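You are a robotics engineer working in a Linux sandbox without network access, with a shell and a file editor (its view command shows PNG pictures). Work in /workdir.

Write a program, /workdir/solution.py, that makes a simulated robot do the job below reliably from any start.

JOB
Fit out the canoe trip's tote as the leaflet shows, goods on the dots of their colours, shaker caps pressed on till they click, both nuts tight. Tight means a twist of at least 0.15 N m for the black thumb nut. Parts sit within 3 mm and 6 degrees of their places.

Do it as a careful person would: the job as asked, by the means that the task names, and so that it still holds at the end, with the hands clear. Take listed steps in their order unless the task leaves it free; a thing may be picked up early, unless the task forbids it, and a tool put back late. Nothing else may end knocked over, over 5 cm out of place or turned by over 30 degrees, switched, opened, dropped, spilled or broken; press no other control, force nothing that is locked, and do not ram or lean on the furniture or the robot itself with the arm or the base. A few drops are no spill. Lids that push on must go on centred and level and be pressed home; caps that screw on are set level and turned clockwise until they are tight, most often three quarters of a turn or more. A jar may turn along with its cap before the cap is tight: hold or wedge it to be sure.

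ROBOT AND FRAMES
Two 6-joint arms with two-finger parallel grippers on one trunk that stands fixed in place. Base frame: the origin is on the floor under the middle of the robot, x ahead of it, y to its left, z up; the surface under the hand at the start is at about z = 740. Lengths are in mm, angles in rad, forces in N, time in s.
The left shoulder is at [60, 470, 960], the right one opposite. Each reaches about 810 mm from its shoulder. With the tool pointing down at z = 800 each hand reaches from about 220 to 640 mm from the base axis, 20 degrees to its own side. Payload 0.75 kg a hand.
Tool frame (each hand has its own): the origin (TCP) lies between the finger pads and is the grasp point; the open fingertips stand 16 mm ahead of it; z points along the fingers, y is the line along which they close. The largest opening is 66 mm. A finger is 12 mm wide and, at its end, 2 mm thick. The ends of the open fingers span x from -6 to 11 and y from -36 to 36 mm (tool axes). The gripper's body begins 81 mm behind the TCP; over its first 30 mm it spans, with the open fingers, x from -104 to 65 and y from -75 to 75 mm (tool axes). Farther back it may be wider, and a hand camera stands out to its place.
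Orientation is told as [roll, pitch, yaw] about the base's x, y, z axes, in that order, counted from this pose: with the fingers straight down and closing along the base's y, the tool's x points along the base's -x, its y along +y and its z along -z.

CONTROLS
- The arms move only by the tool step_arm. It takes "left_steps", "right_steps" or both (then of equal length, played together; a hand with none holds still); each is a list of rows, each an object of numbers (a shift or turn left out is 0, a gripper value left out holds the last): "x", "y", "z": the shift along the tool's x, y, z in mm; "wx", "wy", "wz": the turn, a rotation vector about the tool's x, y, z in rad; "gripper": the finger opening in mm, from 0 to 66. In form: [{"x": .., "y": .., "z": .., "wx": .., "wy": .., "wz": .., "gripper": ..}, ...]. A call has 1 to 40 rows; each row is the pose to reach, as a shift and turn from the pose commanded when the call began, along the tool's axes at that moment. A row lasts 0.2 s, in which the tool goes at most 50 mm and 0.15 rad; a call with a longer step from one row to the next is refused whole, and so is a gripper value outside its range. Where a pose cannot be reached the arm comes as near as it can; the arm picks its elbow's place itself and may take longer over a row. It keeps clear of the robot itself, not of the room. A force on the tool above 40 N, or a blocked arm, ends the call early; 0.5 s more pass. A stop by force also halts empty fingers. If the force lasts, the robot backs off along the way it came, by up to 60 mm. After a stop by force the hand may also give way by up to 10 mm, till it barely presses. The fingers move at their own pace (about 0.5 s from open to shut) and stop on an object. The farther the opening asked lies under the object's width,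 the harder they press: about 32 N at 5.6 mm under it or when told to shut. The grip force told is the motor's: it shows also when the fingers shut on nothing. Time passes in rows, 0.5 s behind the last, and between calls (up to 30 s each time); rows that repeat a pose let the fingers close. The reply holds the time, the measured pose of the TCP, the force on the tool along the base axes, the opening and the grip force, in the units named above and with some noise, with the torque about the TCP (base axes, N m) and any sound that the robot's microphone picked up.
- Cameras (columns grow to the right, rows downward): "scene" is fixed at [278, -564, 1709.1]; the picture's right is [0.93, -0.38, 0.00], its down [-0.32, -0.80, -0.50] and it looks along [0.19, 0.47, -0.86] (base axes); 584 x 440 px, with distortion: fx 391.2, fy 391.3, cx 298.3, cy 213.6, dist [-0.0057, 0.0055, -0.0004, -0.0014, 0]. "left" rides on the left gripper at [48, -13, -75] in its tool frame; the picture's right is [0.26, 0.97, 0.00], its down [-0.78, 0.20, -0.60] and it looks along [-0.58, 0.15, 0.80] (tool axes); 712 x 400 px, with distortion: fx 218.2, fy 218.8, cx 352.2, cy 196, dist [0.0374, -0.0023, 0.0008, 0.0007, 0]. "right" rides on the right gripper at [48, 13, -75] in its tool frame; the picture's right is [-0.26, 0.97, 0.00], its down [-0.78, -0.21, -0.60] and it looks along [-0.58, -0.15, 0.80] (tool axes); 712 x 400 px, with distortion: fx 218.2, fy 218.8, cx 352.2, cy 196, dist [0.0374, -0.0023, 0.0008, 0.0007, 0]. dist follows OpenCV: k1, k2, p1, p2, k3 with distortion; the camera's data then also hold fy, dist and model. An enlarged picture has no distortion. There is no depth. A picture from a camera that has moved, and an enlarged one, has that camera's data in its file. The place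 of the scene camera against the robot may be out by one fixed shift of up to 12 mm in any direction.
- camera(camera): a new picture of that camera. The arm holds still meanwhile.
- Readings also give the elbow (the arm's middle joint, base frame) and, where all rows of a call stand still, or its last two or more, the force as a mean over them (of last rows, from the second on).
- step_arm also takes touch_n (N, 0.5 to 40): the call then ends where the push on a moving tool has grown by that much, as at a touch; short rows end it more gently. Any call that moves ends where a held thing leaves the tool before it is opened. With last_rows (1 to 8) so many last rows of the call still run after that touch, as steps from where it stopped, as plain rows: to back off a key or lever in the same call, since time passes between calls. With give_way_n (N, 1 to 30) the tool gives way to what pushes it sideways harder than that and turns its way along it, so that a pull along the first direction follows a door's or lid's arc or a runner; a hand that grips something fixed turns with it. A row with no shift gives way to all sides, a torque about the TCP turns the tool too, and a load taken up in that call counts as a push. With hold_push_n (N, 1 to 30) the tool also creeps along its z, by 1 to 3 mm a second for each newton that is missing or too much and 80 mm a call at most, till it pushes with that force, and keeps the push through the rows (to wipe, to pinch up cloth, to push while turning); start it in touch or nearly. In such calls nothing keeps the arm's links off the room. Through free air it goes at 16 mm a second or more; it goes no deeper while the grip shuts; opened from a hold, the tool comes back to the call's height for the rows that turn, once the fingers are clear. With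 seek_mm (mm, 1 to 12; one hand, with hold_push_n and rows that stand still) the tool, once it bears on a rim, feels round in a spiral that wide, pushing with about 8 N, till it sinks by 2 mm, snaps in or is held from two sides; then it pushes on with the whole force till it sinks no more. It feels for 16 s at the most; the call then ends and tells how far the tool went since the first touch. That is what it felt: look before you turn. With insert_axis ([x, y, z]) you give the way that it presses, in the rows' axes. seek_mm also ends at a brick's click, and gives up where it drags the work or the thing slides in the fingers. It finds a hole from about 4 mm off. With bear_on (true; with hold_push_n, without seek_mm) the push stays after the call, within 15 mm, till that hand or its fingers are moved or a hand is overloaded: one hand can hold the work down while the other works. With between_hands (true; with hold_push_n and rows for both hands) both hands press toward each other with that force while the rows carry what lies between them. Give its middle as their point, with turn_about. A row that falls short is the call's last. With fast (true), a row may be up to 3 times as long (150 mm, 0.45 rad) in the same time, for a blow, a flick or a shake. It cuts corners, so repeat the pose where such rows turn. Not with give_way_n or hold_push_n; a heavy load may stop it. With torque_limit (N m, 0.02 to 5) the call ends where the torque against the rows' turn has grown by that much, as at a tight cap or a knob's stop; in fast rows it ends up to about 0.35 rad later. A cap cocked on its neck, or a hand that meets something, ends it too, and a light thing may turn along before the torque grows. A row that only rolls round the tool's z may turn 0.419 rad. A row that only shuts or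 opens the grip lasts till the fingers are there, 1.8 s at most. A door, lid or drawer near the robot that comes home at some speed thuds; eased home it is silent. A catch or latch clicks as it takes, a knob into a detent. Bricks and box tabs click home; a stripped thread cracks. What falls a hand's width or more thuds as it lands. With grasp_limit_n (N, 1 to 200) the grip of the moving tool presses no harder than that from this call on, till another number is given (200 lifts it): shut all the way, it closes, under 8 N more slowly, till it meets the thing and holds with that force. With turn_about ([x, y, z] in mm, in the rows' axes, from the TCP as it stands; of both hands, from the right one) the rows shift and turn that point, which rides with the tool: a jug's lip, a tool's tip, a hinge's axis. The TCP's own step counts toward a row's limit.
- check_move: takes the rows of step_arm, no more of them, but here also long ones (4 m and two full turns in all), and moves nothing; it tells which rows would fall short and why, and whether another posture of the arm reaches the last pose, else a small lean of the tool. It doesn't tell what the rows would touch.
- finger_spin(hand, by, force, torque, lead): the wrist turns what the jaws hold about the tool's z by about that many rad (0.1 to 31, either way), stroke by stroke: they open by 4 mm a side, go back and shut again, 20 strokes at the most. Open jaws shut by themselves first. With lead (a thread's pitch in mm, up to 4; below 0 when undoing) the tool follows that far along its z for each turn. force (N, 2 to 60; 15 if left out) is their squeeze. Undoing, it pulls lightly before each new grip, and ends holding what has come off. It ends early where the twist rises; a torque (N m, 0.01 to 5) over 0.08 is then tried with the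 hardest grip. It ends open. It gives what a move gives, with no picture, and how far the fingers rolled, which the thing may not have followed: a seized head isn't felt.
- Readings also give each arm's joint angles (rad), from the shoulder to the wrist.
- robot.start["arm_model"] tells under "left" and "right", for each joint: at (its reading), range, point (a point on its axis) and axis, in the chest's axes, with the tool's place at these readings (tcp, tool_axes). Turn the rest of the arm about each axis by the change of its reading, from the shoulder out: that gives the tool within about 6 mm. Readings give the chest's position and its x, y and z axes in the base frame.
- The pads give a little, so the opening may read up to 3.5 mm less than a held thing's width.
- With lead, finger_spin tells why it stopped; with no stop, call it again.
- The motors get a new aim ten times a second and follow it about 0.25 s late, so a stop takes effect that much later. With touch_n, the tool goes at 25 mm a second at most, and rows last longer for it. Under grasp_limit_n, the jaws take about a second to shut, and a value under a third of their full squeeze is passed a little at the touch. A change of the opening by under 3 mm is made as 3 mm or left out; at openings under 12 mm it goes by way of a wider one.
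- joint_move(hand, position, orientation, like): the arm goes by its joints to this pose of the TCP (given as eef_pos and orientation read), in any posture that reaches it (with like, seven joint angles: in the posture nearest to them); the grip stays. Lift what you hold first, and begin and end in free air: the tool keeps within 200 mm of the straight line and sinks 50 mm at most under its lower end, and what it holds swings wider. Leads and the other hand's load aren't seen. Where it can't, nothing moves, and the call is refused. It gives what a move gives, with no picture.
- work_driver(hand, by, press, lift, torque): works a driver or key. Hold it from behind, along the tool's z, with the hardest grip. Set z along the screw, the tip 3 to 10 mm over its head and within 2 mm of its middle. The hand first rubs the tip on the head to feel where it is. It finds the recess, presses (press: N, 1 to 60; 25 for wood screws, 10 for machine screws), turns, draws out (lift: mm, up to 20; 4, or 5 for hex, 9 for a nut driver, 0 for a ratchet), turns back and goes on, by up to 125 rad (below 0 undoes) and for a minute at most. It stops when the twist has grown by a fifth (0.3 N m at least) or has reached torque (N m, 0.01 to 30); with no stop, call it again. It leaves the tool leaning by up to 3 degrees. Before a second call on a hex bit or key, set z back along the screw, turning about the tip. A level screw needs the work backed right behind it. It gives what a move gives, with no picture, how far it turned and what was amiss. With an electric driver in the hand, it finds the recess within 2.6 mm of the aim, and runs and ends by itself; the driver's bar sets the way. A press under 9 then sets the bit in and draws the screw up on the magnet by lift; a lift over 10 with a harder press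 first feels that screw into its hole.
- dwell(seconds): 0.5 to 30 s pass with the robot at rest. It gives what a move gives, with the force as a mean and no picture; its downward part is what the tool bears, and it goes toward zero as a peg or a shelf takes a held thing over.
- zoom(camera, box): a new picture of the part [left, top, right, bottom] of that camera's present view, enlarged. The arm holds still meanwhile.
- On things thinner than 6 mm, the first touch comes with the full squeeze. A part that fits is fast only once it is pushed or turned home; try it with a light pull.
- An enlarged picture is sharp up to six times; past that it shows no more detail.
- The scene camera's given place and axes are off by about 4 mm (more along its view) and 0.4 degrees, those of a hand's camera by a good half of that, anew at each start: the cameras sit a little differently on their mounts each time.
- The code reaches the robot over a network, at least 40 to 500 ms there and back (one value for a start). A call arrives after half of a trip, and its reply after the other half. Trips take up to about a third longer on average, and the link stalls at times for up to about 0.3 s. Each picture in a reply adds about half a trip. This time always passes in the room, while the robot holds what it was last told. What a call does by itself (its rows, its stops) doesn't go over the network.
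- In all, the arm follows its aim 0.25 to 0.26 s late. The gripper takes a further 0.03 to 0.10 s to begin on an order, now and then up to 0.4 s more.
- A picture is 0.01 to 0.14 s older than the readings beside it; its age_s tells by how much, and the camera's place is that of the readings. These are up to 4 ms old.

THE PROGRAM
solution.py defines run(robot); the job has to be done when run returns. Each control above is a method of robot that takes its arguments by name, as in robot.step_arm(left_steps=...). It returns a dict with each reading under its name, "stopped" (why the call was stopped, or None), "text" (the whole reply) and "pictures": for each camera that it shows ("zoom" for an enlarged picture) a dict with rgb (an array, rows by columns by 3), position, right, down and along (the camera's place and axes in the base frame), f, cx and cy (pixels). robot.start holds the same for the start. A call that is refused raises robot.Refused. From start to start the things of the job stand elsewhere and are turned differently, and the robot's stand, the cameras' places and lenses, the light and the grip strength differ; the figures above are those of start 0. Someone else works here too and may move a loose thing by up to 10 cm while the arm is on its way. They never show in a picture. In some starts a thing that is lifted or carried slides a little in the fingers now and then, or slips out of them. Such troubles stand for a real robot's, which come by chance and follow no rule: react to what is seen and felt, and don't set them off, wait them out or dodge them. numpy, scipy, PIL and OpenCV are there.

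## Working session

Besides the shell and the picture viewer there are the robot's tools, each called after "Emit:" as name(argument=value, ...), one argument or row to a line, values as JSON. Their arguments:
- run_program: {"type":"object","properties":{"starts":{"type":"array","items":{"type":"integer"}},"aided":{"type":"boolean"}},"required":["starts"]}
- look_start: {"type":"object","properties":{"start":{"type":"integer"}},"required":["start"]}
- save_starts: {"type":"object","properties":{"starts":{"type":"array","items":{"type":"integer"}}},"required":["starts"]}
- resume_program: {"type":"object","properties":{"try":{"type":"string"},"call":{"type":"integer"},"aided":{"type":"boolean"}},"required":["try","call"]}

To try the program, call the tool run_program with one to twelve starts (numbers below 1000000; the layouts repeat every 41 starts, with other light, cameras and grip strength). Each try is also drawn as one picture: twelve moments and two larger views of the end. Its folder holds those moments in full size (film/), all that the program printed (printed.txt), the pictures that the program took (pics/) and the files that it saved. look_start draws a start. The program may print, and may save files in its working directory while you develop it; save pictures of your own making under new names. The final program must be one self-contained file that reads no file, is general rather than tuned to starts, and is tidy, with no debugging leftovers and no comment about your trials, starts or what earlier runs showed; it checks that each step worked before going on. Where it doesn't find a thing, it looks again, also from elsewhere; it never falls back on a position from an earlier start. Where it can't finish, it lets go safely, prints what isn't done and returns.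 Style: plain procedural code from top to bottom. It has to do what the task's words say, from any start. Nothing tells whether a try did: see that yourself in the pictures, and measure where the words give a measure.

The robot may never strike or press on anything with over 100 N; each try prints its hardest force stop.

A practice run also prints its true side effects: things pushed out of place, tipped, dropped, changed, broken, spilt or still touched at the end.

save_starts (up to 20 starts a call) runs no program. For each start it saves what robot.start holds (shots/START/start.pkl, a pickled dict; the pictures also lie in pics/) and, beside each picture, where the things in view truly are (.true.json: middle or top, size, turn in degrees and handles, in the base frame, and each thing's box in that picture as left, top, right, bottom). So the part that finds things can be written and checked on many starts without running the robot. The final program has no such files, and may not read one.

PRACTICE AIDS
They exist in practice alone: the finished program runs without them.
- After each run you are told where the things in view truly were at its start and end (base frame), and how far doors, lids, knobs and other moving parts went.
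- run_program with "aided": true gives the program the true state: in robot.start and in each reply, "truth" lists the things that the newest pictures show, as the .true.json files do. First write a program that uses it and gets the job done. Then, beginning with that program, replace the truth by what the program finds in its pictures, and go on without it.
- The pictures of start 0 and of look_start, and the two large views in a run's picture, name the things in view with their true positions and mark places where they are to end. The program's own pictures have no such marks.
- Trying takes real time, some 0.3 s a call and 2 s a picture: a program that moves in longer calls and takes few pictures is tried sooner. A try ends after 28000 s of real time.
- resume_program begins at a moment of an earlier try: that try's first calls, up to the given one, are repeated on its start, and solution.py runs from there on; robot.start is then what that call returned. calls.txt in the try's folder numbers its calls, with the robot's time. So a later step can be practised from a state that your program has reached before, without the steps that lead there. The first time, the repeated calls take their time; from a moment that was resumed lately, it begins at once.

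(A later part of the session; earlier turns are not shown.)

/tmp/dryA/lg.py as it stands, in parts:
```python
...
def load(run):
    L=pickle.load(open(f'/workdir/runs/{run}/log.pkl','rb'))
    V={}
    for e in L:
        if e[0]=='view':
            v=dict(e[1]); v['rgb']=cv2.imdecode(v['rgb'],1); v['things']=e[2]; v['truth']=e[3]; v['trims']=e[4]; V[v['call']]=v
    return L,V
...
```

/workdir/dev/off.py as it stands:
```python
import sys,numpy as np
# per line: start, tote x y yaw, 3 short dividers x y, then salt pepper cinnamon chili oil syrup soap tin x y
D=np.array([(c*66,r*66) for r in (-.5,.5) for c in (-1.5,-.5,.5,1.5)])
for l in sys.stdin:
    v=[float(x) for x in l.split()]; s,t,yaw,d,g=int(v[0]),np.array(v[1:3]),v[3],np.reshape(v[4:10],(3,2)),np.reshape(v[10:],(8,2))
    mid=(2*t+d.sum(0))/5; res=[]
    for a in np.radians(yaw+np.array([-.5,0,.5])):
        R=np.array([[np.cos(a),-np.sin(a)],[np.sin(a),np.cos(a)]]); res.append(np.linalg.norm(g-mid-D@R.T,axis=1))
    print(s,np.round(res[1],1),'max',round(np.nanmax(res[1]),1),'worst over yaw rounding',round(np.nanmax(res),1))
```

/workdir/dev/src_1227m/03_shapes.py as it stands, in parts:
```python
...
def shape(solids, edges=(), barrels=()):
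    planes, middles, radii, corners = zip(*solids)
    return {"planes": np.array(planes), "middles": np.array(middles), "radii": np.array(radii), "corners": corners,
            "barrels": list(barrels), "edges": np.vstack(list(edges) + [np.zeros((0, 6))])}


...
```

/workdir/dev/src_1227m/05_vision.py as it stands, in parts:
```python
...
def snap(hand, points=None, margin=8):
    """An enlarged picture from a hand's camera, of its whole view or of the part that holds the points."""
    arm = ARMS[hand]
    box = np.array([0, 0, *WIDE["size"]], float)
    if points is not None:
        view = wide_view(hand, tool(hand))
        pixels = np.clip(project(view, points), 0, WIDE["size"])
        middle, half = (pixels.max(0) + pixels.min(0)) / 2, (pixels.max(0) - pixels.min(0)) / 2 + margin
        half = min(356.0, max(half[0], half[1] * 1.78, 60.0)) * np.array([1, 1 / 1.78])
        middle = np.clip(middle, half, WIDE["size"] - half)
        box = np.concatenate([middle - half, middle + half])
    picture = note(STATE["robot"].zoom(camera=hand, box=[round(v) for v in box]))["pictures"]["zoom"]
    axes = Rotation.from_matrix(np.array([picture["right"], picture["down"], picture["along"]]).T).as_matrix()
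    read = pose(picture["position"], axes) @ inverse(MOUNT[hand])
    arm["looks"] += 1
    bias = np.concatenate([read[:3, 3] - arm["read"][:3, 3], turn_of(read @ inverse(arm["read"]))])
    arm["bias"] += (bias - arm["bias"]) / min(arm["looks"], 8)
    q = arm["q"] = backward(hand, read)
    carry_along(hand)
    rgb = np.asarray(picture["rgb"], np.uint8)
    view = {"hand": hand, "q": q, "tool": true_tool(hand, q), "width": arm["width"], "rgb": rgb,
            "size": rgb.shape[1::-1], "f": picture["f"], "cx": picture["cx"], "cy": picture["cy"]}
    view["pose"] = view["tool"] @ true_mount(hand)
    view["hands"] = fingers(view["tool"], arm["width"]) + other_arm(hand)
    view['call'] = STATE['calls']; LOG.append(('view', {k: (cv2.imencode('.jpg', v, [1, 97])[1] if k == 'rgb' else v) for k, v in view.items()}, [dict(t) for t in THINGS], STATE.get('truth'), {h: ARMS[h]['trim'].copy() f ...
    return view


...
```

Emit:
run_program(
  starts=[360,361,362,363,364,365,366,367,368,369,370,371],
)

```text
start 360: the program ran to its end; ended at 2433 s after 1079 calls; force stops 0; side effects: none; picture: runs/078_start360/film.png
truly, at the start (base frame, mm): plywood tote middle [413.0, 70.0, 828.0], turned 84.0 degrees; long divider middle [420.0, 270.0, 778.0], turned 0.0 degrees; short divider middle [420.0, 310.0, 778.0], turned 0.0 degrees; short divider middle [420.0, 350.0, 778.0], turned 0.0 degrees; short divider middle [420.0, 390.0, 778.0], turned 0.0 degrees; salt shaker middle [436.0, -241.0, 782.0], turned -78.0 degrees; pepper shaker middle [587.0, -78.0, 782.0], turned 148.0 degrees; cinnamon shaker middle [414.0, -336.0, 782.0], turned -90.0 degrees; chili shaker middle [305.0, -279.0, 782.0], turned -168.0 degrees; oil flask middle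 [677.0, -239.0, 797.0], turned 173.0 degrees; syrup flask middle [558.0, 39.0, 797.0], turned 76.0 degrees; soap flask middle [521.0, -470.0, 797.0], turned 167.0 degrees; match tin middle [362.0, -460.0, 787.0], turned 53.0 degrees; carrying bar middle [285.0, 50.0, 748.0], turned -90.0 degrees; shaker cap middle [448.0, -453.0, 747.0], turned -85.0 degrees; shaker cap middle [473.0, -145.0, 747.0], turned 95.0 degrees
truly, at the end (base frame, mm): plywood tote middle [363.0, 69.0, 828.0], turned 78.0 degrees; long divider middle [363.0, 70.0, 779.0], turned 78.0 degrees; short divider middle [349.0, 5.0, 779.0], turned -12.0 degrees; short divider middle [363.0, 69.0, 779.0], turned -12.0 degrees; short divider middle [376.0, 134.0, 779.0], turned -12.0 degrees; salt shaker middle [374.0, -34.0, 791.0], turned -57.0 degrees; pepper shaker middle [388.0, 31.0, 791.0], turned -143.0 degrees; cinnamon shaker middle [401.0, 95.0, 791.0], turned -172.0 degrees; chili shaker middle [414.0, 161.0, 791.0], turned 19.0 degrees; oil flask middle [311.0, -21.0, 806.0], turned 148.0 degrees; syrup flask middle [324.0, 44.0, 806.0], turned 54.0 degrees; soap flask middle [337.0, 110.0, 806.0], turned -124.0 degrees; match tin middle [351.0, 173.0, 796.0], turned -119.0 degrees; carrying bar middle [363.0, 68.0, 898.0], turned -102.0 degrees; shaker cap middle [414.0, 161.0, 831.0], turned 24.0 degrees; shaker cap middle [401.0, 95.0, 831.0], turned 122.0 degrees
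Mishap: the right hand was stopped on its way up.
Mishap: the cap isn't where it was.

start 361: the program ran to its end; ended at 2150 s after 1003 calls; force stops 0; side effects: none; picture: runs/078_start361/film.png
truly, at the start (base frame, mm): plywood tote middle [414.0, 8.0, 828.0], turned -92.0 degrees; long divider middle [420.0, 220.0, 778.0], turned 0.0 degrees; short divider middle [420.0, 260.0, 778.0], turned 0.0 degrees; short divider middle [420.0, 300.0, 778.0], turned 0.0 degrees; short divider middle [420.0, 340.0, 778.0], turned 0.0 degrees; salt shaker middle [401.0, -447.0, 782.0], turned -69.0 degrees; pepper shaker middle [634.0, -348.0, 782.0], turned -80.0 degrees; cinnamon shaker middle [664.0, -451.0, 782.0], turned 143.0 degrees; chili shaker middle [576.0, 82.0, 782.0], turned 2.0 degrees; oil flask middle [333.0, -315.0, 797.0], turned 13.0 degrees; syrup flask middle [551.0, -215.0, 797.0], turned -157.0 degrees; soap flask middle [493.0, -465.0, 797.0], turned 156.0 degrees; match tin middle [337.0, -236.0, 787.0], turned 153.0 degrees; carrying bar middle [279.0, 20.0, 748.0], turned -90.0 degrees; shaker cap middle [245.0, -180.0, 747.0], turned 91.0 degrees; shaker cap middle [450.0, -198.0, 747.0], turned 72.0 degrees
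truly, at the end (base frame, mm): plywood tote middle [425.0, 25.0, 828.0], turned -103.0 degrees; long divider middle [425.0, 25.0, 779.0], turned -103.0 degrees; short divider middle [410.0, -39.0, 779.0], turned -13.0 degrees; short divider middle [425.0, 25.0, 779.0], turned -13.0 degrees; short divider middle [441.0, 89.0, 779.0], turned -13.0 degrees; salt shaker middle [416.0, 130.0, 791.0], turned 39.0 degrees; pepper shaker middle [402.0, 65.0, 791.0], turned -42.0 degrees; cinnamon shaker middle [385.0, -1.0, 791.0], turned -179.0 degrees; chili shaker middle [370.0, -65.0, 791.0], turned -11.0 degrees; oil flask middle [480.0, 113.0, 806.0], turned -50.0 degrees; syrup flask middle [465.0, 49.0, 806.0], turned -130.0 degrees; soap flask middle [450.0, -14.0, 806.0], turned -157.0 degrees; match tin middle [435.0, -79.0, 796.0], turned -170.0 degrees; carrying bar middle [426.0, 24.0, 898.0], turned -103.0 degrees; shaker cap middle [402.0, 65.0, 831.0], turned 38.0 degrees; shaker cap middle [385.0, -1.0, 831.0], turned 99.0 degrees
Mishap: the chili shaker isn't where it was.

start 362: the program ran to its end; ended at 2129 s after 960 calls; force stops 0; side effects: none; picture: runs/078_start362/film.png
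truly, at the start (base frame, mm): plywood tote middle [463.0, 47.0, 828.0], turned -58.0 degrees; long divider middle [420.0, 270.0, 778.0], turned 0.0 degrees; short divider middle [420.0, 310.0, 778.0], turned 0.0 degrees; short divider middle [420.0, 350.0, 778.0], turned 0.0 degrees; short divider middle [420.0, 390.0, 778.0], turned 0.0 degrees; salt shaker middle [350.0, -399.0, 782.0], turned -138.0 degrees; pepper shaker middle [437.0, -186.0, 782.0], turned -83.0 degrees; cinnamon shaker middle [482.0, -299.0, 782.0], turned -72.0 degrees; chili shaker middle [370.0, -175.0, 782.0], turned -90.0 degrees; oil flask middle [265.0, -304.0, 797.0], turned 147.0 degrees; syrup flask middle [552.0, -193.0, 797.0], turned -37.0 degrees; soap flask middle [669.0, -266.0, 797.0], turned 62.0 degrees; match tin middle [549.0, -440.0, 787.0], turned -29.0 degrees; carrying bar middle [282.0, 58.0, 748.0], turned -87.0 degrees; shaker cap middle [268.0, -206.0, 747.0], turned -90.0 degrees; shaker cap middle [377.0, -282.0, 747.0], turned -55.0 degrees
truly, at the end (base frame, mm): plywood tote middle [423.0, 29.0, 828.0], turned -101.0 degrees; long divider middle [423.0, 29.0, 779.0], turned -101.0 degrees; short divider middle [410.0, -36.0, 779.0], turned -11.0 degrees; short divider middle [423.0, 29.0, 779.0], turned -11.0 degrees; short divider middle [436.0, 94.0, 779.0], turned -11.0 degrees; salt shaker middle [411.0, 132.0, 791.0], turned -39.0 degrees; pepper shaker middle [397.0, 68.0, 791.0], turned -165.0 degrees; cinnamon shaker middle [384.0, 4.0, 791.0], turned -44.0 degrees; chili shaker middle [371.0, -61.0, 791.0], turned -171.0 degrees; oil flask middle [476.0, 119.0, 806.0], turned 175.0 degrees; syrup flask middle [461.0, 55.0, 806.0], turned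 -19.0 degrees; soap flask middle [448.0, -9.0, 806.0], turned 91.0 degrees; match tin middle [436.0, -74.0, 796.0], turned 32.0 degrees; carrying bar middle [423.0, 29.0, 898.0], turned -102.0 degrees; shaker cap middle [397.0, 68.0, 831.0], turned -111.0 degrees; shaker cap middle [384.0, 4.0, 831.0], turned -38.0 degrees
Mishap: the right hand was stopped on its way up.

start 363: the program ran to its end; ended at 2068 s after 939 calls; force stops 0; side effects: none; picture: runs/078_start363/film.png
truly, at the start (base frame, mm): plywood tote middle [477.0, -11.0, 828.0], turned -179.0 degrees; long divider middle [420.0, 270.0, 778.0], turned 0.0 degrees; short divider middle [420.0, 310.0, 778.0], turned 0.0 degrees; short divider middle [420.0, 350.0, 778.0], turned 0.0 degrees; short divider middle [420.0, 390.0, 778.0], turned 0.0 degrees; salt shaker middle [316.0, -399.0, 782.0], turned -91.0 degrees; pepper shaker middle [443.0, -155.0, 782.0], turned 146.0 degrees; cinnamon shaker middle [422.0, -291.0, 782.0], turned -98.0 degrees; chili shaker middle [654.0, -324.0, 782.0], turned -30.0 degrees; oil flask middle [494.0, -330.0, 797.0], turned -101.0 degrees; syrup flask middle [538.0, -149.0, 797.0], turned -110.0 degrees; soap flask middle [620.0, -425.0, 797.0], turned -24.0 degrees; match tin middle [505.0, -250.0, 787.0], turned -95.0 degrees; carrying bar middle [264.0, 88.0, 748.0], turned -86.0 degrees; shaker cap middle [482.0, 182.0, 747.0], turned 130.0 degrees; shaker cap middle [312.0, -160.0, 747.0], turned 126.0 degrees
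truly, at the end (base frame, mm): plywood tote middle [364.0, -31.0, 828.0], turned -117.0 degrees; long divider middle [364.0, -31.0, 779.0], turned -116.0 degrees; short divider middle [335.0, -90.0, 779.0], turned -27.0 degrees; short divider middle [364.0, -31.0, 779.0], turned -27.0 degrees; short divider middle [394.0, 28.0, 779.0], turned -27.0 degrees; salt shaker middle [379.0, 72.0, 791.0], turned -78.0 degrees; pepper shaker middle [350.0, 14.0, 791.0], turned 149.0 degrees; cinnamon shaker middle [320.0, -46.0, 791.0], turned -84.0 degrees; chili shaker middle [291.0, -105.0, 791.0], turned -96.0 degrees; oil flask middle [438.0, 44.0, 806.0], turned -67.0 degrees; syrup flask middle [409.0, -16.0, 806.0], turned -97.0 degrees; soap flask middle [379.0, -75.0, 806.0], turned 19.0 degrees; match tin middle [350.0, -134.0, 796.0], turned -61.0 degrees; carrying bar middle [365.0, -31.0, 898.0], turned -117.0 degrees; shaker cap middle [320.0, -46.0, 831.0], turned 104.0 degrees; shaker cap middle [379.0, 72.0, 831.0], turned 160.0 degrees

start 364: the program ran to its end; ended at 2130 s after 1066 calls; force stops 0; side effects: none; picture: runs/078_start364/film.png
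truly, at the start (base frame, mm): plywood tote middle [415.0, 41.0, 828.0], turned -89.0 degrees; long divider middle [420.0, 270.0, 778.0], turned 0.0 degrees; short divider middle [420.0, 310.0, 778.0], turned 0.0 degrees; short divider middle [420.0, 350.0, 778.0], turned 0.0 degrees; short divider middle [420.0, 390.0, 778.0], turned 0.0 degrees; salt shaker middle [282.0, -183.0, 782.0], turned 137.0 degrees; pepper shaker middle [427.0, -165.0, 782.0], turned -60.0 degrees; cinnamon shaker middle [574.0, 42.0, 782.0], turned 19.0 degrees; chili shaker middle [512.0, -229.0, 782.0], turned -2.0 degrees; oil flask middle [413.0, -292.0, 797.0], turned -9.0 degrees; syrup flask middle [592.0, -445.0, 797.0], turned 131.0 degrees; soap flask middle [517.0, -330.0, 797.0], turned -156.0 degrees; match tin middle [644.0, -197.0, 787.0], turned -93.0 degrees; carrying bar middle [271.0, 73.0, 748.0], turned -87.0 degrees; shaker cap middle [596.0, -37.0, 747.0], turned -124.0 degrees; shaker cap middle [729.0, -273.0, 747.0], turned 113.0 degrees
truly, at the end (base frame, mm): plywood tote middle [415.0, 40.0, 828.0], turned -89.0 degrees; long divider middle [415.0, 41.0, 779.0], turned -89.0 degrees; short divider middle [416.0, -25.0, 779.0], turned 1.0 degrees; short divider middle [415.0, 40.0, 779.0], turned 1.0 degrees; short divider middle [415.0, 106.0, 779.0], turned 1.0 degrees; salt shaker middle [381.0, 139.0, 791.0], turned -168.0 degrees; pepper shaker middle [382.0, 73.0, 791.0], turned -52.0 degrees; cinnamon shaker middle [382.0, 7.0, 791.0], turned 9.0 degrees; chili shaker middle [384.0, -58.0, 791.0], turned -14.0 degrees; oil flask middle [448.0, 139.0, 806.0], turned 43.0 degrees; syrup flask middle [447.0, 75.0, 806.0], turned -178.0 degrees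; soap flask middle [449.0, 9.0, 806.0], turned -124.0 degrees; match tin middle [449.0, -58.0, 796.0], turned -134.0 degrees; carrying bar middle [415.0, 41.0, 898.0], turned -90.0 degrees; shaker cap middle [382.0, 73.0, 831.0], turned -113.0 degrees; shaker cap middle [384.0, -58.0, 831.0], turned 124.0 degrees
Mishap: the right hand was stopped on its way up.
Mishap: the right hand was stopped on its way up.

start 365: the program ran to its end; ended at 2192 s after 960 calls; force stops 0; side effects: none; picture: runs/078_start365/film.png
truly, at the start (base frame, mm): plywood tote middle [521.0, 2.0, 828.0], turned -89.0 degrees; long divider middle [520.0, 220.0, 778.0], turned 0.0 degrees; short divider middle [520.0, 260.0, 778.0], turned 0.0 degrees; short divider middle [520.0, 300.0, 778.0], turned 0.0 degrees; short divider middle [520.0, 340.0, 778.0], turned 0.0 degrees; salt shaker middle [427.0, -302.0, 782.0], turned -21.0 degrees; pepper shaker middle [653.0, 56.0, 782.0], turned 86.0 degrees; cinnamon shaker middle [677.0, -428.0, 782.0], turned -84.0 degrees; chili shaker middle [367.0, -380.0, 782.0], turned -83.0 degrees; oil flask middle [560.0, -458.0, 797.0], turned -121.0 degrees; syrup flask middle [649.0, -211.0, 797.0], turned -17.0 degrees; soap flask middle [542.0, -210.0, 797.0], turned -138.0 degrees; match tin middle [697.0, -326.0, 787.0], turned 142.0 degrees; carrying bar middle [368.0, 12.0, 748.0], turned -87.0 degrees; shaker cap middle [600.0, -365.0, 747.0], turned -88.0 degrees; shaker cap middle [390.0, -203.0, 747.0], turned -117.0 degrees
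truly, at the end (base frame, mm): plywood tote middle [404.0, 25.0, 828.0], turned -90.0 degrees; long divider middle [404.0, 25.0, 779.0], turned -90.0 degrees; short divider middle [403.0, -41.0, 779.0], turned 0.0 degrees; short divider middle [404.0, 25.0, 779.0], turned 0.0 degrees; short divider middle [404.0, 91.0, 779.0], turned 0.0 degrees; salt shaker middle [371.0, 124.0, 791.0], turned -1.0 degrees; pepper shaker middle [369.0, 58.0, 791.0], turned 156.0 degrees; cinnamon shaker middle [370.0, -7.0, 791.0], turned -29.0 degrees; chili shaker middle [370.0, -73.0, 791.0], turned -95.0 degrees; oil flask middle [437.0, 124.0, 806.0], turned 39.0 degrees; syrup flask middle [437.0, 59.0, 806.0], turned 14.0 degrees; soap flask middle [437.0, -8.0, 806.0], turned -117.0 degrees; match tin middle [437.0, -72.0, 796.0], turned -168.0 degrees; carrying bar middle [404.0, 26.0, 898.0], turned -90.0 degrees; shaker cap middle [371.0, 124.0, 831.0], turned -39.0 degrees; shaker cap middle [369.0, 58.0, 831.0], turned -94.0 degrees
Mishap: the right hand was stopped on its way.

start 366: the program ran to its end; ended at 2170 s after 962 calls; force stops 0; side effects: none; picture: runs/078_start366/film.png
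truly, at the start (base frame, mm): plywood tote middle [449.0, 32.0, 828.0], turned -90.0 degrees; long divider middle [420.0, 220.0, 778.0], turned 0.0 degrees; short divider middle [420.0, 260.0, 778.0], turned 0.0 degrees; short divider middle [420.0, 300.0, 778.0], turned 0.0 degrees; short divider middle [420.0, 340.0, 778.0], turned 0.0 degrees; salt shaker middle [371.0, -342.0, 782.0], turned -83.0 degrees; pepper shaker middle [323.0, -147.0, 782.0], turned 146.0 degrees; cinnamon shaker middle [504.0, -178.0, 782.0], turned -78.0 degrees; chili shaker middle [582.0, -59.0, 782.0], turned -104.0 degrees; oil flask middle [521.0, -265.0, 797.0], turned 28.0 degrees; syrup flask middle [693.0, -347.0, 797.0], turned -77.0 degrees; soap flask middle [442.0, -342.0, 797.0], turned 79.0 degrees; match tin middle [523.0, -465.0, 787.0], turned -126.0 degrees; carrying bar middle [251.0, 180.0, 748.0], turned 88.0 degrees; shaker cap middle [419.0, -230.0, 747.0], turned -152.0 degrees; shaker cap middle [307.0, -251.0, 747.0], turned 61.0 degrees
truly, at the end (base frame, mm): plywood tote middle [404.0, 33.0, 828.0], turned -101.0 degrees; long divider middle [403.0, 33.0, 779.0], turned -101.0 degrees; short divider middle [391.0, -32.0, 779.0], turned -11.0 degrees; short divider middle [404.0, 32.0, 779.0], turned -11.0 degrees; short divider middle [416.0, 97.0, 779.0], turned -11.0 degrees; salt shaker middle [388.0, 135.0, 791.0], turned -16.0 degrees; pepper shaker middle [378.0, 71.0, 791.0], turned 145.0 degrees; cinnamon shaker middle [365.0, 7.0, 791.0], turned -59.0 degrees; chili shaker middle [354.0, -57.0, 791.0], turned -115.0 degrees; oil flask middle [454.0, 123.0, 806.0], turned 67.0 degrees; syrup flask middle [442.0, 59.0, 806.0], turned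 -38.0 degrees; soap flask middle [431.0, -6.0, 806.0], turned 108.0 degrees; match tin middle [417.0, -71.0, 796.0], turned -57.0 degrees; carrying bar middle [404.0, 33.0, 898.0], turned 79.0 degrees; shaker cap middle [365.0, 7.0, 831.0], turned -133.0 degrees; shaker cap middle [378.0, 71.0, 831.0], turned 59.0 degrees

start 367: the program ran to its end; ended at 2299 s after 1039 calls; force stops 0; side effects: none; picture: runs/078_start367/film.png
truly, at the start (base frame, mm): plywood tote middle [470.0, -3.0, 828.0], turned 179.0 degrees; long divider middle [420.0, 220.0, 778.0], turned 0.0 degrees; short divider middle [420.0, 260.0, 778.0], turned 0.0 degrees; short divider middle [420.0, 300.0, 778.0], turned 0.0 degrees; short divider middle [420.0, 340.0, 778.0], turned 0.0 degrees; salt shaker middle [291.0, -277.0, 782.0], turned -126.0 degrees; pepper shaker middle [596.0, -186.0, 782.0], turned -13.0 degrees; cinnamon shaker middle [678.0, -251.0, 782.0], turned 158.0 degrees; chili shaker middle [448.0, -520.0, 782.0], turned 6.0 degrees; oil flask middle [461.0, -382.0, 797.0], turned -89.0 degrees; syrup flask middle [553.0, -317.0, 797.0], turned -88.0 degrees; soap flask middle [350.0, -161.0, 797.0], turned 113.0 degrees; match tin middle [539.0, -424.0, 787.0], turned 129.0 degrees; carrying bar middle [279.0, 17.0, 748.0], turned -92.0 degrees; shaker cap middle [483.0, -164.0, 747.0], turned 113.0 degrees; shaker cap middle [448.0, -301.0, 747.0], turned 154.0 degrees
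truly, at the end (base frame, mm): plywood tote middle [348.0, 31.0, 828.0], turned 104.0 degrees; long divider middle [348.0, 31.0, 779.0], turned -76.0 degrees; short divider middle [363.0, -33.0, 779.0], turned 13.0 degrees; short divider middle [348.0, 31.0, 779.0], turned 14.0 degrees; short divider middle [332.0, 95.0, 779.0], turned 14.0 degrees; salt shaker middle [402.0, -57.0, 791.0], turned -113.0 degrees; pepper shaker middle [386.0, 6.0, 791.0], turned 49.0 degrees; cinnamon shaker middle [372.0, 70.0, 791.0], turned -169.0 degrees; chili shaker middle [356.0, 133.0, 791.0], turned -22.0 degrees; oil flask middle [339.0, -72.0, 806.0], turned -27.0 degrees; syrup flask middle [324.0, -8.0, 806.0], turned -45.0 degrees; soap flask middle [307.0, 56.0, 806.0], turned 135.0 degrees; match tin middle [292.0, 119.0, 796.0], turned -147.0 degrees; carrying bar middle [348.0, 30.0, 898.0], turned -77.0 degrees; shaker cap middle [386.0, 6.0, 831.0], turned 135.0 degrees; shaker cap middle [372.0, 70.0, 831.0], turned -174.0 degrees

start 368: the program ran to its end; ended at 1948 s after 906 calls; force stops 0; side effects: none; picture: runs/078_start368/film.png
truly, at the start (base frame, mm): plywood tote middle [403.0, 76.0, 828.0], turned -85.0 degrees; long divider middle [420.0, 270.0, 778.0], turned 0.0 degrees; short divider middle [420.0, 310.0, 778.0], turned 0.0 degrees; short divider middle [420.0, 350.0, 778.0], turned 0.0 degrees; short divider middle [420.0, 390.0, 778.0], turned 0.0 degrees; salt shaker middle [552.0, -43.0, 782.0], turned -43.0 degrees; pepper shaker middle [283.0, -370.0, 782.0], turned -17.0 degrees; cinnamon shaker middle [512.0, -425.0, 782.0], turned 149.0 degrees; chili shaker middle [349.0, -143.0, 782.0], turned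 172.0 degrees; oil flask middle [499.0, -295.0, 797.0], turned 154.0 degrees; syrup flask middle [571.0, -159.0, 797.0], turned 157.0 degrees; soap flask middle [676.0, -183.0, 797.0], turned -10.0 degrees; match tin middle [312.0, -238.0, 787.0], turned -119.0 degrees; carrying bar middle [268.0, 54.0, 748.0], turned -85.0 degrees; shaker cap middle [410.0, -334.0, 747.0], turned -42.0 degrees; shaker cap middle [397.0, -224.0, 747.0], turned 60.0 degrees
truly, at the end (base frame, mm): plywood tote middle [323.0, 69.0, 828.0], turned -89.0 degrees; long divider middle [324.0, 69.0, 779.0], turned -90.0 degrees; short divider middle [324.0, 3.0, 779.0], turned 1.0 degrees; short divider middle [323.0, 69.0, 779.0], turned 0.0 degrees; short divider middle [323.0, 135.0, 779.0], turned 0.0 degrees; salt shaker middle [291.0, 168.0, 791.0], turned -23.0 degrees; pepper shaker middle [290.0, 101.0, 791.0], turned 16.0 degrees; cinnamon shaker middle [289.0, 35.0, 791.0], turned -161.0 degrees; chili shaker middle [292.0, -28.0, 791.0], turned 73.0 degrees; oil flask middle [356.0, 168.0, 806.0], turned -106.0 degrees; syrup flask middle [356.0, 103.0, 806.0], turned -173.0 degrees; soap flask middle [356.0, 36.0, 806.0], turned 20.0 degrees; match tin middle [357.0, -30.0, 796.0], turned -89.0 degrees; carrying bar middle [323.0, 69.0, 898.0], turned -90.0 degrees; shaker cap middle [291.0, 168.0, 831.0], turned -62.0 degrees; shaker cap middle [290.0, 101.0, 831.0], turned 90.0 degrees

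start 369: the program ran to its end; ended at 1854 s after 911 calls; force stops 0; side effects: none; picture: runs/078_start369/film.png
truly, at the start (base frame, mm): plywood tote middle [449.0, -35.0, 828.0], turned -88.0 degrees; long divider middle [470.0, 220.0, 778.0], turned 0.0 degrees; short divider middle [470.0, 260.0, 778.0], turned 0.0 degrees; short divider middle [470.0, 300.0, 778.0], turned 0.0 degrees; short divider middle [470.0, 340.0, 778.0], turned 0.0 degrees; salt shaker middle [632.0, -78.0, 782.0], turned 179.0 degrees; pepper shaker middle [556.0, -261.0, 782.0], turned -3.0 degrees; cinnamon shaker middle [535.0, -472.0, 782.0], turned 107.0 degrees; chili shaker middle [440.0, -276.0, 782.0], turned 156.0 degrees; oil flask middle [320.0, -463.0, 797.0], turned 138.0 degrees; syrup flask middle [579.0, -185.0, 797.0], turned 107.0 degrees; soap flask middle [438.0, -375.0, 797.0], turned -18.0 degrees; match tin middle [593.0, -372.0, 787.0], turned -175.0 degrees; carrying bar middle [336.0, -17.0, 748.0], turned -92.0 degrees; shaker cap middle [347.0, -233.0, 747.0], turned 5.0 degrees; shaker cap middle [329.0, -352.0, 747.0], turned -74.0 degrees
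truly, at the end (base frame, mm): plywood tote middle [354.0, 34.0, 828.0], turned -89.0 degrees; long divider middle [354.0, 34.0, 779.0], turned -89.0 degrees; short divider middle [355.0, -32.0, 779.0], turned 1.0 degrees; short divider middle [354.0, 34.0, 779.0], turned 0.0 degrees; short divider middle [354.0, 99.0, 779.0], turned 1.0 degrees; salt shaker middle [320.0, 132.0, 791.0], turned -151.0 degrees; pepper shaker middle [320.0, 67.0, 791.0], turned 27.0 degrees; cinnamon shaker middle [321.0, 0.0, 791.0], turned 166.0 degrees; chili shaker middle [322.0, -66.0, 791.0], turned 137.0 degrees; oil flask middle [386.0, 133.0, 806.0], turned -111.0 degrees; syrup flask middle [388.0, 67.0, 806.0], turned 137.0 degrees; soap flask middle [388.0, 2.0, 806.0], turned 22.0 degrees; match tin middle [388.0, -66.0, 796.0], turned -116.0 degrees; carrying bar middle [354.0, 33.0, 898.0], turned -89.0 degrees; shaker cap middle [320.0, 67.0, 831.0], turned 34.0 degrees; shaker cap middle [321.0, 0.0, 831.0], turned -45.0 degrees

start 370: the program ran to its end; ended at 2667 s after 1142 calls; force stops 0; side effects: none; picture: runs/078_start370/film.png
truly, at the start (base frame, mm): plywood tote middle [462.0, 4.0, 828.0], turned 88.0 degrees; long divider middle [470.0, 220.0, 778.0], turned 0.0 degrees; short divider middle [470.0, 260.0, 778.0], turned 0.0 degrees; short divider middle [470.0, 300.0, 778.0], turned 0.0 degrees; short divider middle [470.0, 340.0, 778.0], turned 0.0 degrees; salt shaker middle [492.0, -354.0, 782.0], turned -122.0 degrees; pepper shaker middle [610.0, -312.0, 782.0], turned 97.0 degrees; cinnamon shaker middle [346.0, -447.0, 782.0], turned 64.0 degrees; chili shaker middle [615.0, -81.0, 782.0], turned 133.0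 degrees; oil flask middle [449.0, -224.0, 797.0], turned 171.0 degrees; syrup flask middle [718.0, -322.0, 797.0], turned -170.0 degrees; soap flask middle [315.0, -357.0, 797.0], turned 73.0 degrees; match tin middle [583.0, -483.0, 787.0], turned -84.0 degrees; carrying bar middle [339.0, 25.0, 748.0], turned -95.0 degrees; shaker cap middle [324.0, -185.0, 747.0], turned -51.0 degrees; shaker cap middle [448.0, -525.0, 747.0], turned 69.0 degrees
truly, at the end (base frame, mm): plywood tote middle [355.0, 32.0, 828.0], turned 91.0 degrees; long divider middle [355.0, 32.0, 779.0], turned -89.0 degrees; short divider middle [356.0, -34.0, 779.0], turned 1.0 degrees; short divider middle [355.0, 32.0, 779.0], turned 1.0 degrees; short divider middle [354.0, 98.0, 779.0], turned 1.0 degrees; salt shaker middle [390.0, -64.0, 791.0], turned -91.0 degrees; pepper shaker middle [389.0, 1.0, 791.0], turned 166.0 degrees; cinnamon shaker middle [387.0, 67.0, 791.0], turned 145.0 degrees; chili shaker middle [386.0, 133.0, 791.0], turned 45.0 degrees; oil flask middle [325.0, -67.0, 806.0], turned -149.0 degrees; syrup flask middle [323.0, 0.0, 806.0], turned -119.0 degrees; soap flask middle [322.0, 65.0, 806.0], turned 117.0 degrees; match tin middle [321.0, 132.0, 796.0], turned -3.0 degrees; carrying bar middle [355.0, 32.0, 898.0], turned -89.0 degrees; shaker cap middle [389.0, 1.0, 831.0], turned -32.0 degrees; shaker cap middle [386.0, 133.0, 831.0], turned 103.0 degrees
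Mishap: the cap isn't in the fingers.
Mishap: the left hand was stopped on its way up.

start 371: the program ran to its end; ended at 1968 s after 927 calls; force stops 0; side effects: none; picture: runs/078_start371/film.png
truly, at the start (base frame, mm): plywood tote middle [471.0, 45.0, 828.0], turned 49.0 degrees; long divider middle [420.0, 270.0, 778.0], turned 0.0 degrees; short divider middle [420.0, 310.0, 778.0], turned 0.0 degrees; short divider middle [420.0, 350.0, 778.0], turned 0.0 degrees; short divider middle [420.0, 390.0, 778.0], turned 0.0 degrees; salt shaker middle [740.0, -184.0, 782.0], turned 7.0 degrees; pepper shaker middle [463.0, -427.0, 782.0], turned 60.0 degrees; cinnamon shaker middle [648.0, -184.0, 782.0], turned -91.0 degrees; chili shaker middle [381.0, -172.0, 782.0], turned -100.0 degrees; oil flask middle [429.0, -291.0, 797.0], turned -115.0 degrees; syrup flask middle [278.0, -325.0, 797.0], turned 82.0 degrees; soap flask middle [459.0, -205.0, 797.0], turned 91.0 degrees; match tin middle [558.0, -179.0, 787.0], turned -78.0 degrees; carrying bar middle [268.0, 81.0, 748.0], turned -86.0 degrees; shaker cap middle [270.0, -169.0, 747.0], turned -157.0 degrees; shaker cap middle [293.0, -253.0, 747.0], turned -13.0 degrees
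truly, at the end (base frame, mm): plywood tote middle [301.0, 70.0, 828.0], turned 90.0 degrees; long divider middle [301.0, 70.0, 779.0], turned -90.0 degrees; short divider middle [301.0, 4.0, 779.0], turned 0.0 degrees; short divider middle [301.0, 70.0, 779.0], turned 0.0 degrees; short divider middle [300.0, 136.0, 779.0], turned 0.0 degrees; salt shaker middle [335.0, -28.0, 791.0], turned 127.0 degrees; pepper shaker middle [334.0, 38.0, 791.0], turned 150.0 degrees; cinnamon shaker middle [334.0, 105.0, 791.0], turned -32.0 degrees; chili shaker middle [333.0, 170.0, 791.0], turned -119.0 degrees; oil flask middle [269.0, -29.0, 806.0], turned -61.0 degrees; syrup flask middle [268.0, 37.0, 806.0], turned 113.0 degrees; soap flask middle [268.0, 103.0, 806.0], turned 132.0 degrees; match tin middle [267.0, 168.0, 796.0], turned -78.0 degrees; carrying bar middle [301.0, 70.0, 898.0], turned -90.0 degrees; shaker cap middle [334.0, 38.0, 831.0], turned -151.0 degrees; shaker cap middle [334.0, 105.0, 831.0], turned -1.0 degrees
```

```bash
cd /workdir/dev; cmp ../solution.py final_1227m.py && cmp ../solution.py /workdir/runs/078_start371/solution.py && echo "solution.py = final m = the file that ran"; python3 off.py <<'EOF'
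360 363 69 78 349 5 363 69 376 134 374 -34 388 31 401 95 414 161 311 -21 324 44 337 110 351 173
361 425 25 -103 410 -39 425 25 441 89 416 130 402 65 385 -1 370 -65 480 113 465 49 450 -14 435 -79
362 423 29 -101 410 -36 423 29 436 94 411 132 397 68 384 4 371 -61 476 119 461 55 448 -9 436 -74
363 364 -31 -117 335 -90 364 -31 394 28 379 72 350 14 320 -46 291 -105 438 44 409 -16 379 -75 350 -134
364 415 40 -89 416 -25 415 40 415 106 381 139 382 73 382 7 384 -58 448 139 447 75 449 9 449 -58
365 404 25 -90 403 -41 404 25 404 91 371 124 369 58 370 -7 370 -73 437 124 437 59 437 -8 437 -72
366 404 33 -101 391 -32 404 32 416 97 388 135 378 71 365 7 354 -57 454 123 442 59 431 -6 417 -71
367 348 31 104 363 -33 348 31 332 95 402 -57 386 6 372 70 356 133 339 -72 324 -8 307 56 292 119
368 323 69 -89 324 3 323 69 323 135 291 168 290 101 289 35 292 -28 356 168 356 103 356 36 357 -30
369 354 34 -89 355 -32 354 34 354 99 320 132 320 67 321 0 322 -66 386 133 388 67 388 2 388 -66
370 355 32 91 356 -34 355 32 354 98 390 -64 389 1 387 67 386 133 325 -67 323 0 322 65 321 132
371 301 70 90 301 4 301 70 300 136 335 -28 334 38 334 105 333 170 269 -29 268 37 268 103 267 168
EOF
grep -c "" ../solution.py; grep -n "dbg\|#DBG\|pickle\|open(\|truth\|traceback" ../solution.py | head; grep -l "Stopped\|Not done\|aren't drawn" /workdir/runs/078_start*/printed.txt; ls /workdir/runs/078_start360/film
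```

```text
solution.py = final m = the file that ran
360 [0.7 1.  1.  2.5 1.1 0.4 1.7 0.1] max 2.5 worst over yaw rounding 3.3
361 [1.3 1.6 1.4 1.2 1.1 0.8 0.6 0.1] max 1.6 worst over yaw rounding 2.0
362 [1.6 0.3 1.1 1.1 1.9 0.7 1.3 0.7] max 1.9 worst over yaw rounding 2.8
363 [0.8 0.7 0.6 1.4 1.9 0.7 0.5 1.4] max 1.9 worst over yaw rounding 2.7
364 [0.7 0.5 0.9 1.4 1.7 1.4 1.2 0.9] max 1.7 worst over yaw rounding 2.6
365 [0.2 1.8 1.3 1.3 0.2 1.  0.2 2. ] max 2.0 worst over yaw rounding 2.5
366 [2.5 0.4 0.5 2.  1.2 0.6 1.1 0.3] max 2.5 worst over yaw rounding 3.4
367 [1.8 2.  1.  2.  1.3 1.  1.3 0.2] max 2.0 worst over yaw rounding 2.6
368 [2.6 0.6 1.8 2.6 1.6 0.6 1.  1.1] max 2.6 worst over yaw rounding 3.5
369 [0.6 1.  0.8 1.  0.6 1.4 0.7 1.7] max 1.7 worst over yaw rounding 2.5
370 [2.4 1.5 1.5 1.5 1.4 1.6 0.8 1.7] max 2.4 worst over yaw rounding 2.9
371 [1.6 1.  2.  1.3 1.2 0.2 0.2 1.3] max 2.0 worst over yaw rounding 2.4
2821
00_0s.png
01_52s.png
02_103s.png
03_219s.png
04_368s.png
05_566s.png
06_820s.png
07_1015s.png
08_1250s.png
09_1633s.png
10_2029s.png
11_2433s.png
```

```bash
cd /workdir/runs; python3 - <<'EOF'
import glob,json,cv2,numpy as np
T={360:(363,69,78),361:(425,25,-103),362:(423,29,-101),363:(364,-31,-117),364:(415,40,-89),365:(404,25,-90),366:(404,33,-101),367:(348,31,104),368:(323,69,-89),369:(354,34,-89),370:(355,32,91),371:(301,70,90)}
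tiles=[]
for s,(x,y,a) in T.items():
    fs=sorted(glob.glob(f'078_start{s}/pics/*_zoom.json'),key=lambda f:int(f.split('/')[-1].split('_')[0]))
    d=np.array([np.cos(np.radians(a)),np.sin(np.radians(a)),0]); d*=np.sign(d[1])
    for side in (-1,1):
        p=np.array([x,y,912.])+side*146.5*d
        f=[f for f in fs[-45:] if np.linalg.norm(np.array(json.load(open(f))['position'])[:2]-p[:2])<100][-1]
        im=cv2.imread(f[:-5]+'.png'); k=min(260/im.shape[1],240/im.shape[0]); im=cv2.resize(im,None,fx=k,fy=k,interpolation=cv2.INTER_AREA)
        c=np.zeros((240,260,3),np.uint8); im=im[:240,:260]; c[:im.shape[0],:im.shape[1]]=(np.sqrt(im/255.)*255).astype(np.uint8)
        cv2.putText(c,f"{s} {'R' if side<0 else 'L'}",(5,20),0,0.6,(0,255,255),2); tiles.append(c)
cv2.imwrite('/workdir/pics/nuts078.png',np.vstack([np.hstack(tiles[i:i+6]) for i in range(0,24,6)]))
tiles=[]
for s in T:
    f=sorted(glob.glob(f'078_start{s}/film/*'))[-1]
    if s==360: print(sorted(glob.glob(f'078_start{s}/film/*')))
    im=cv2.imread(f'078_start{s}/film.png')[400:600,960:1280][40:170,70:250]
    c=cv2.resize(im,(396,286),interpolation=cv2.INTER_CUBIC); cv2.putText(c,str(s),(5,20),0,0.6,(0,255,255),2); tiles.append(c)
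cv2.imwrite('/workdir/pics/ends078.png',np.vstack([np.hstack(tiles[i:i+4]) for i in range(0,12,4)]))
EOF
```

```text
['078_start360/film/00_0s.png', '078_start360/film/01_52s.png', '078_start360/film/02_103s.png', '078_start360/film/03_219s.png', '078_start360/film/04_368s.png', '078_start360/film/05_566s.png', '078_start360/film/06_820s.png', '078_start360/film/07_1015s.png', '078_start360/film/08_1250s.png', '078_start360/film/09_1633s.png', '078_start360/film/10_2029s.png', '078_start360/film/11_2433s.png']
```

View /workdir/pics/nuts078.png

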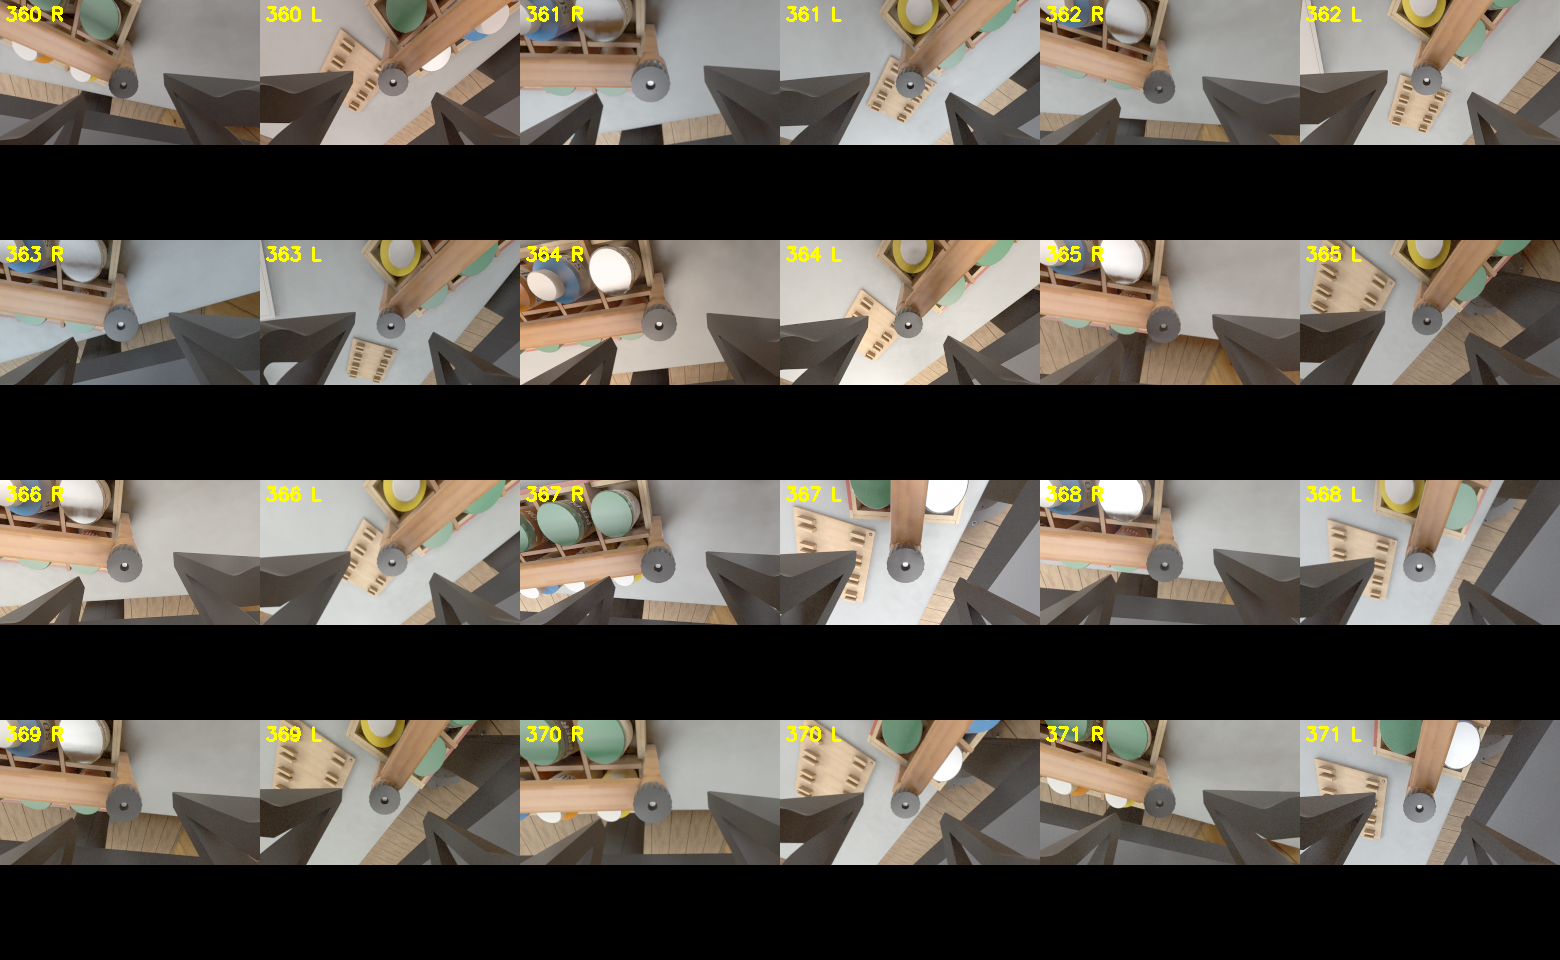

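View /workdir/pics/ends078.png

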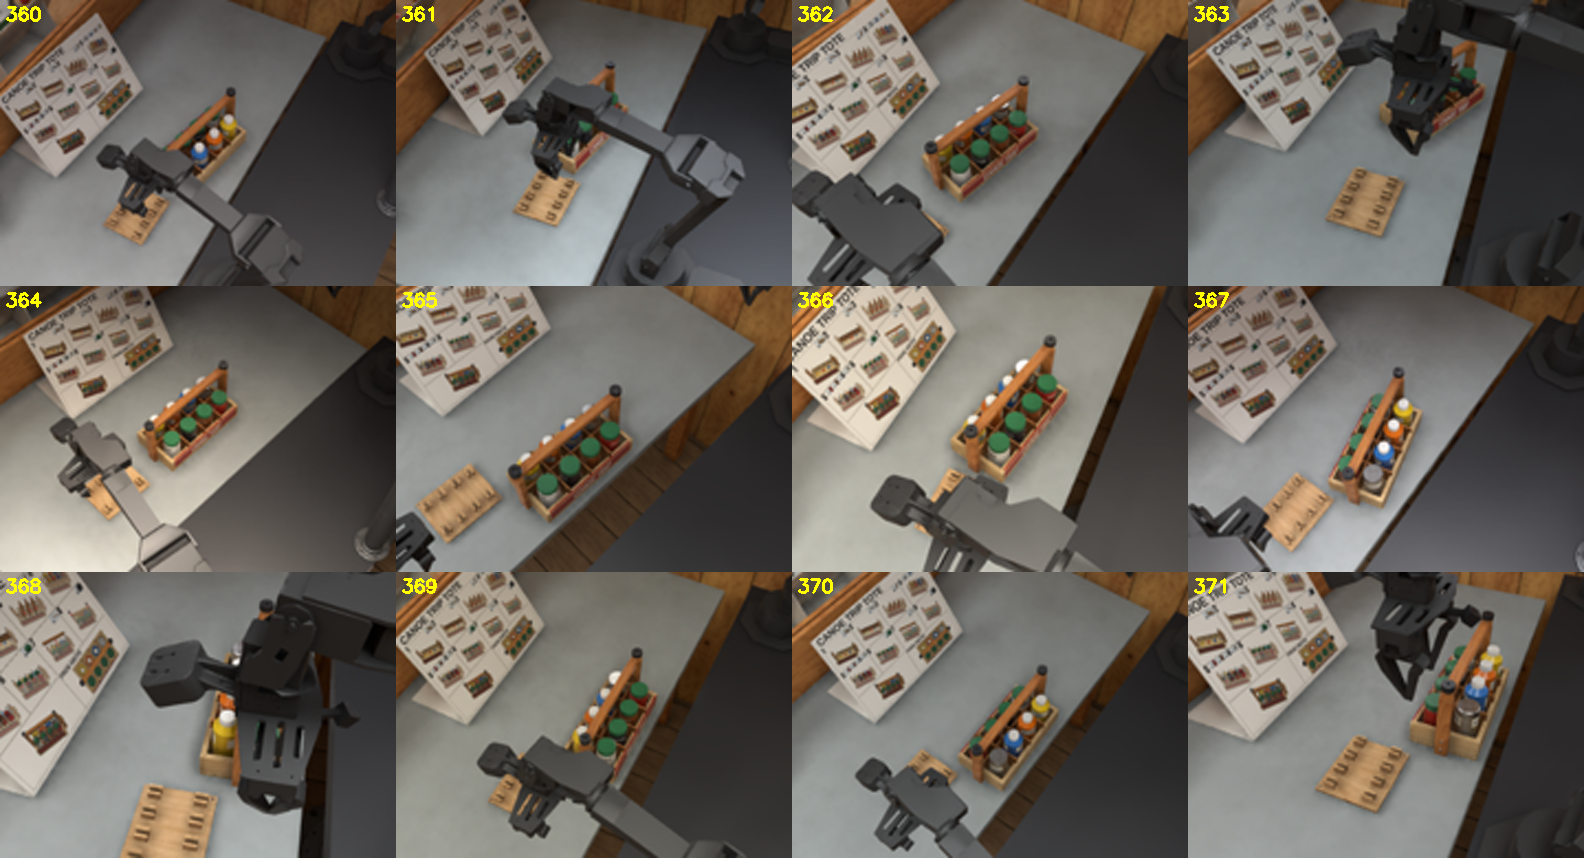

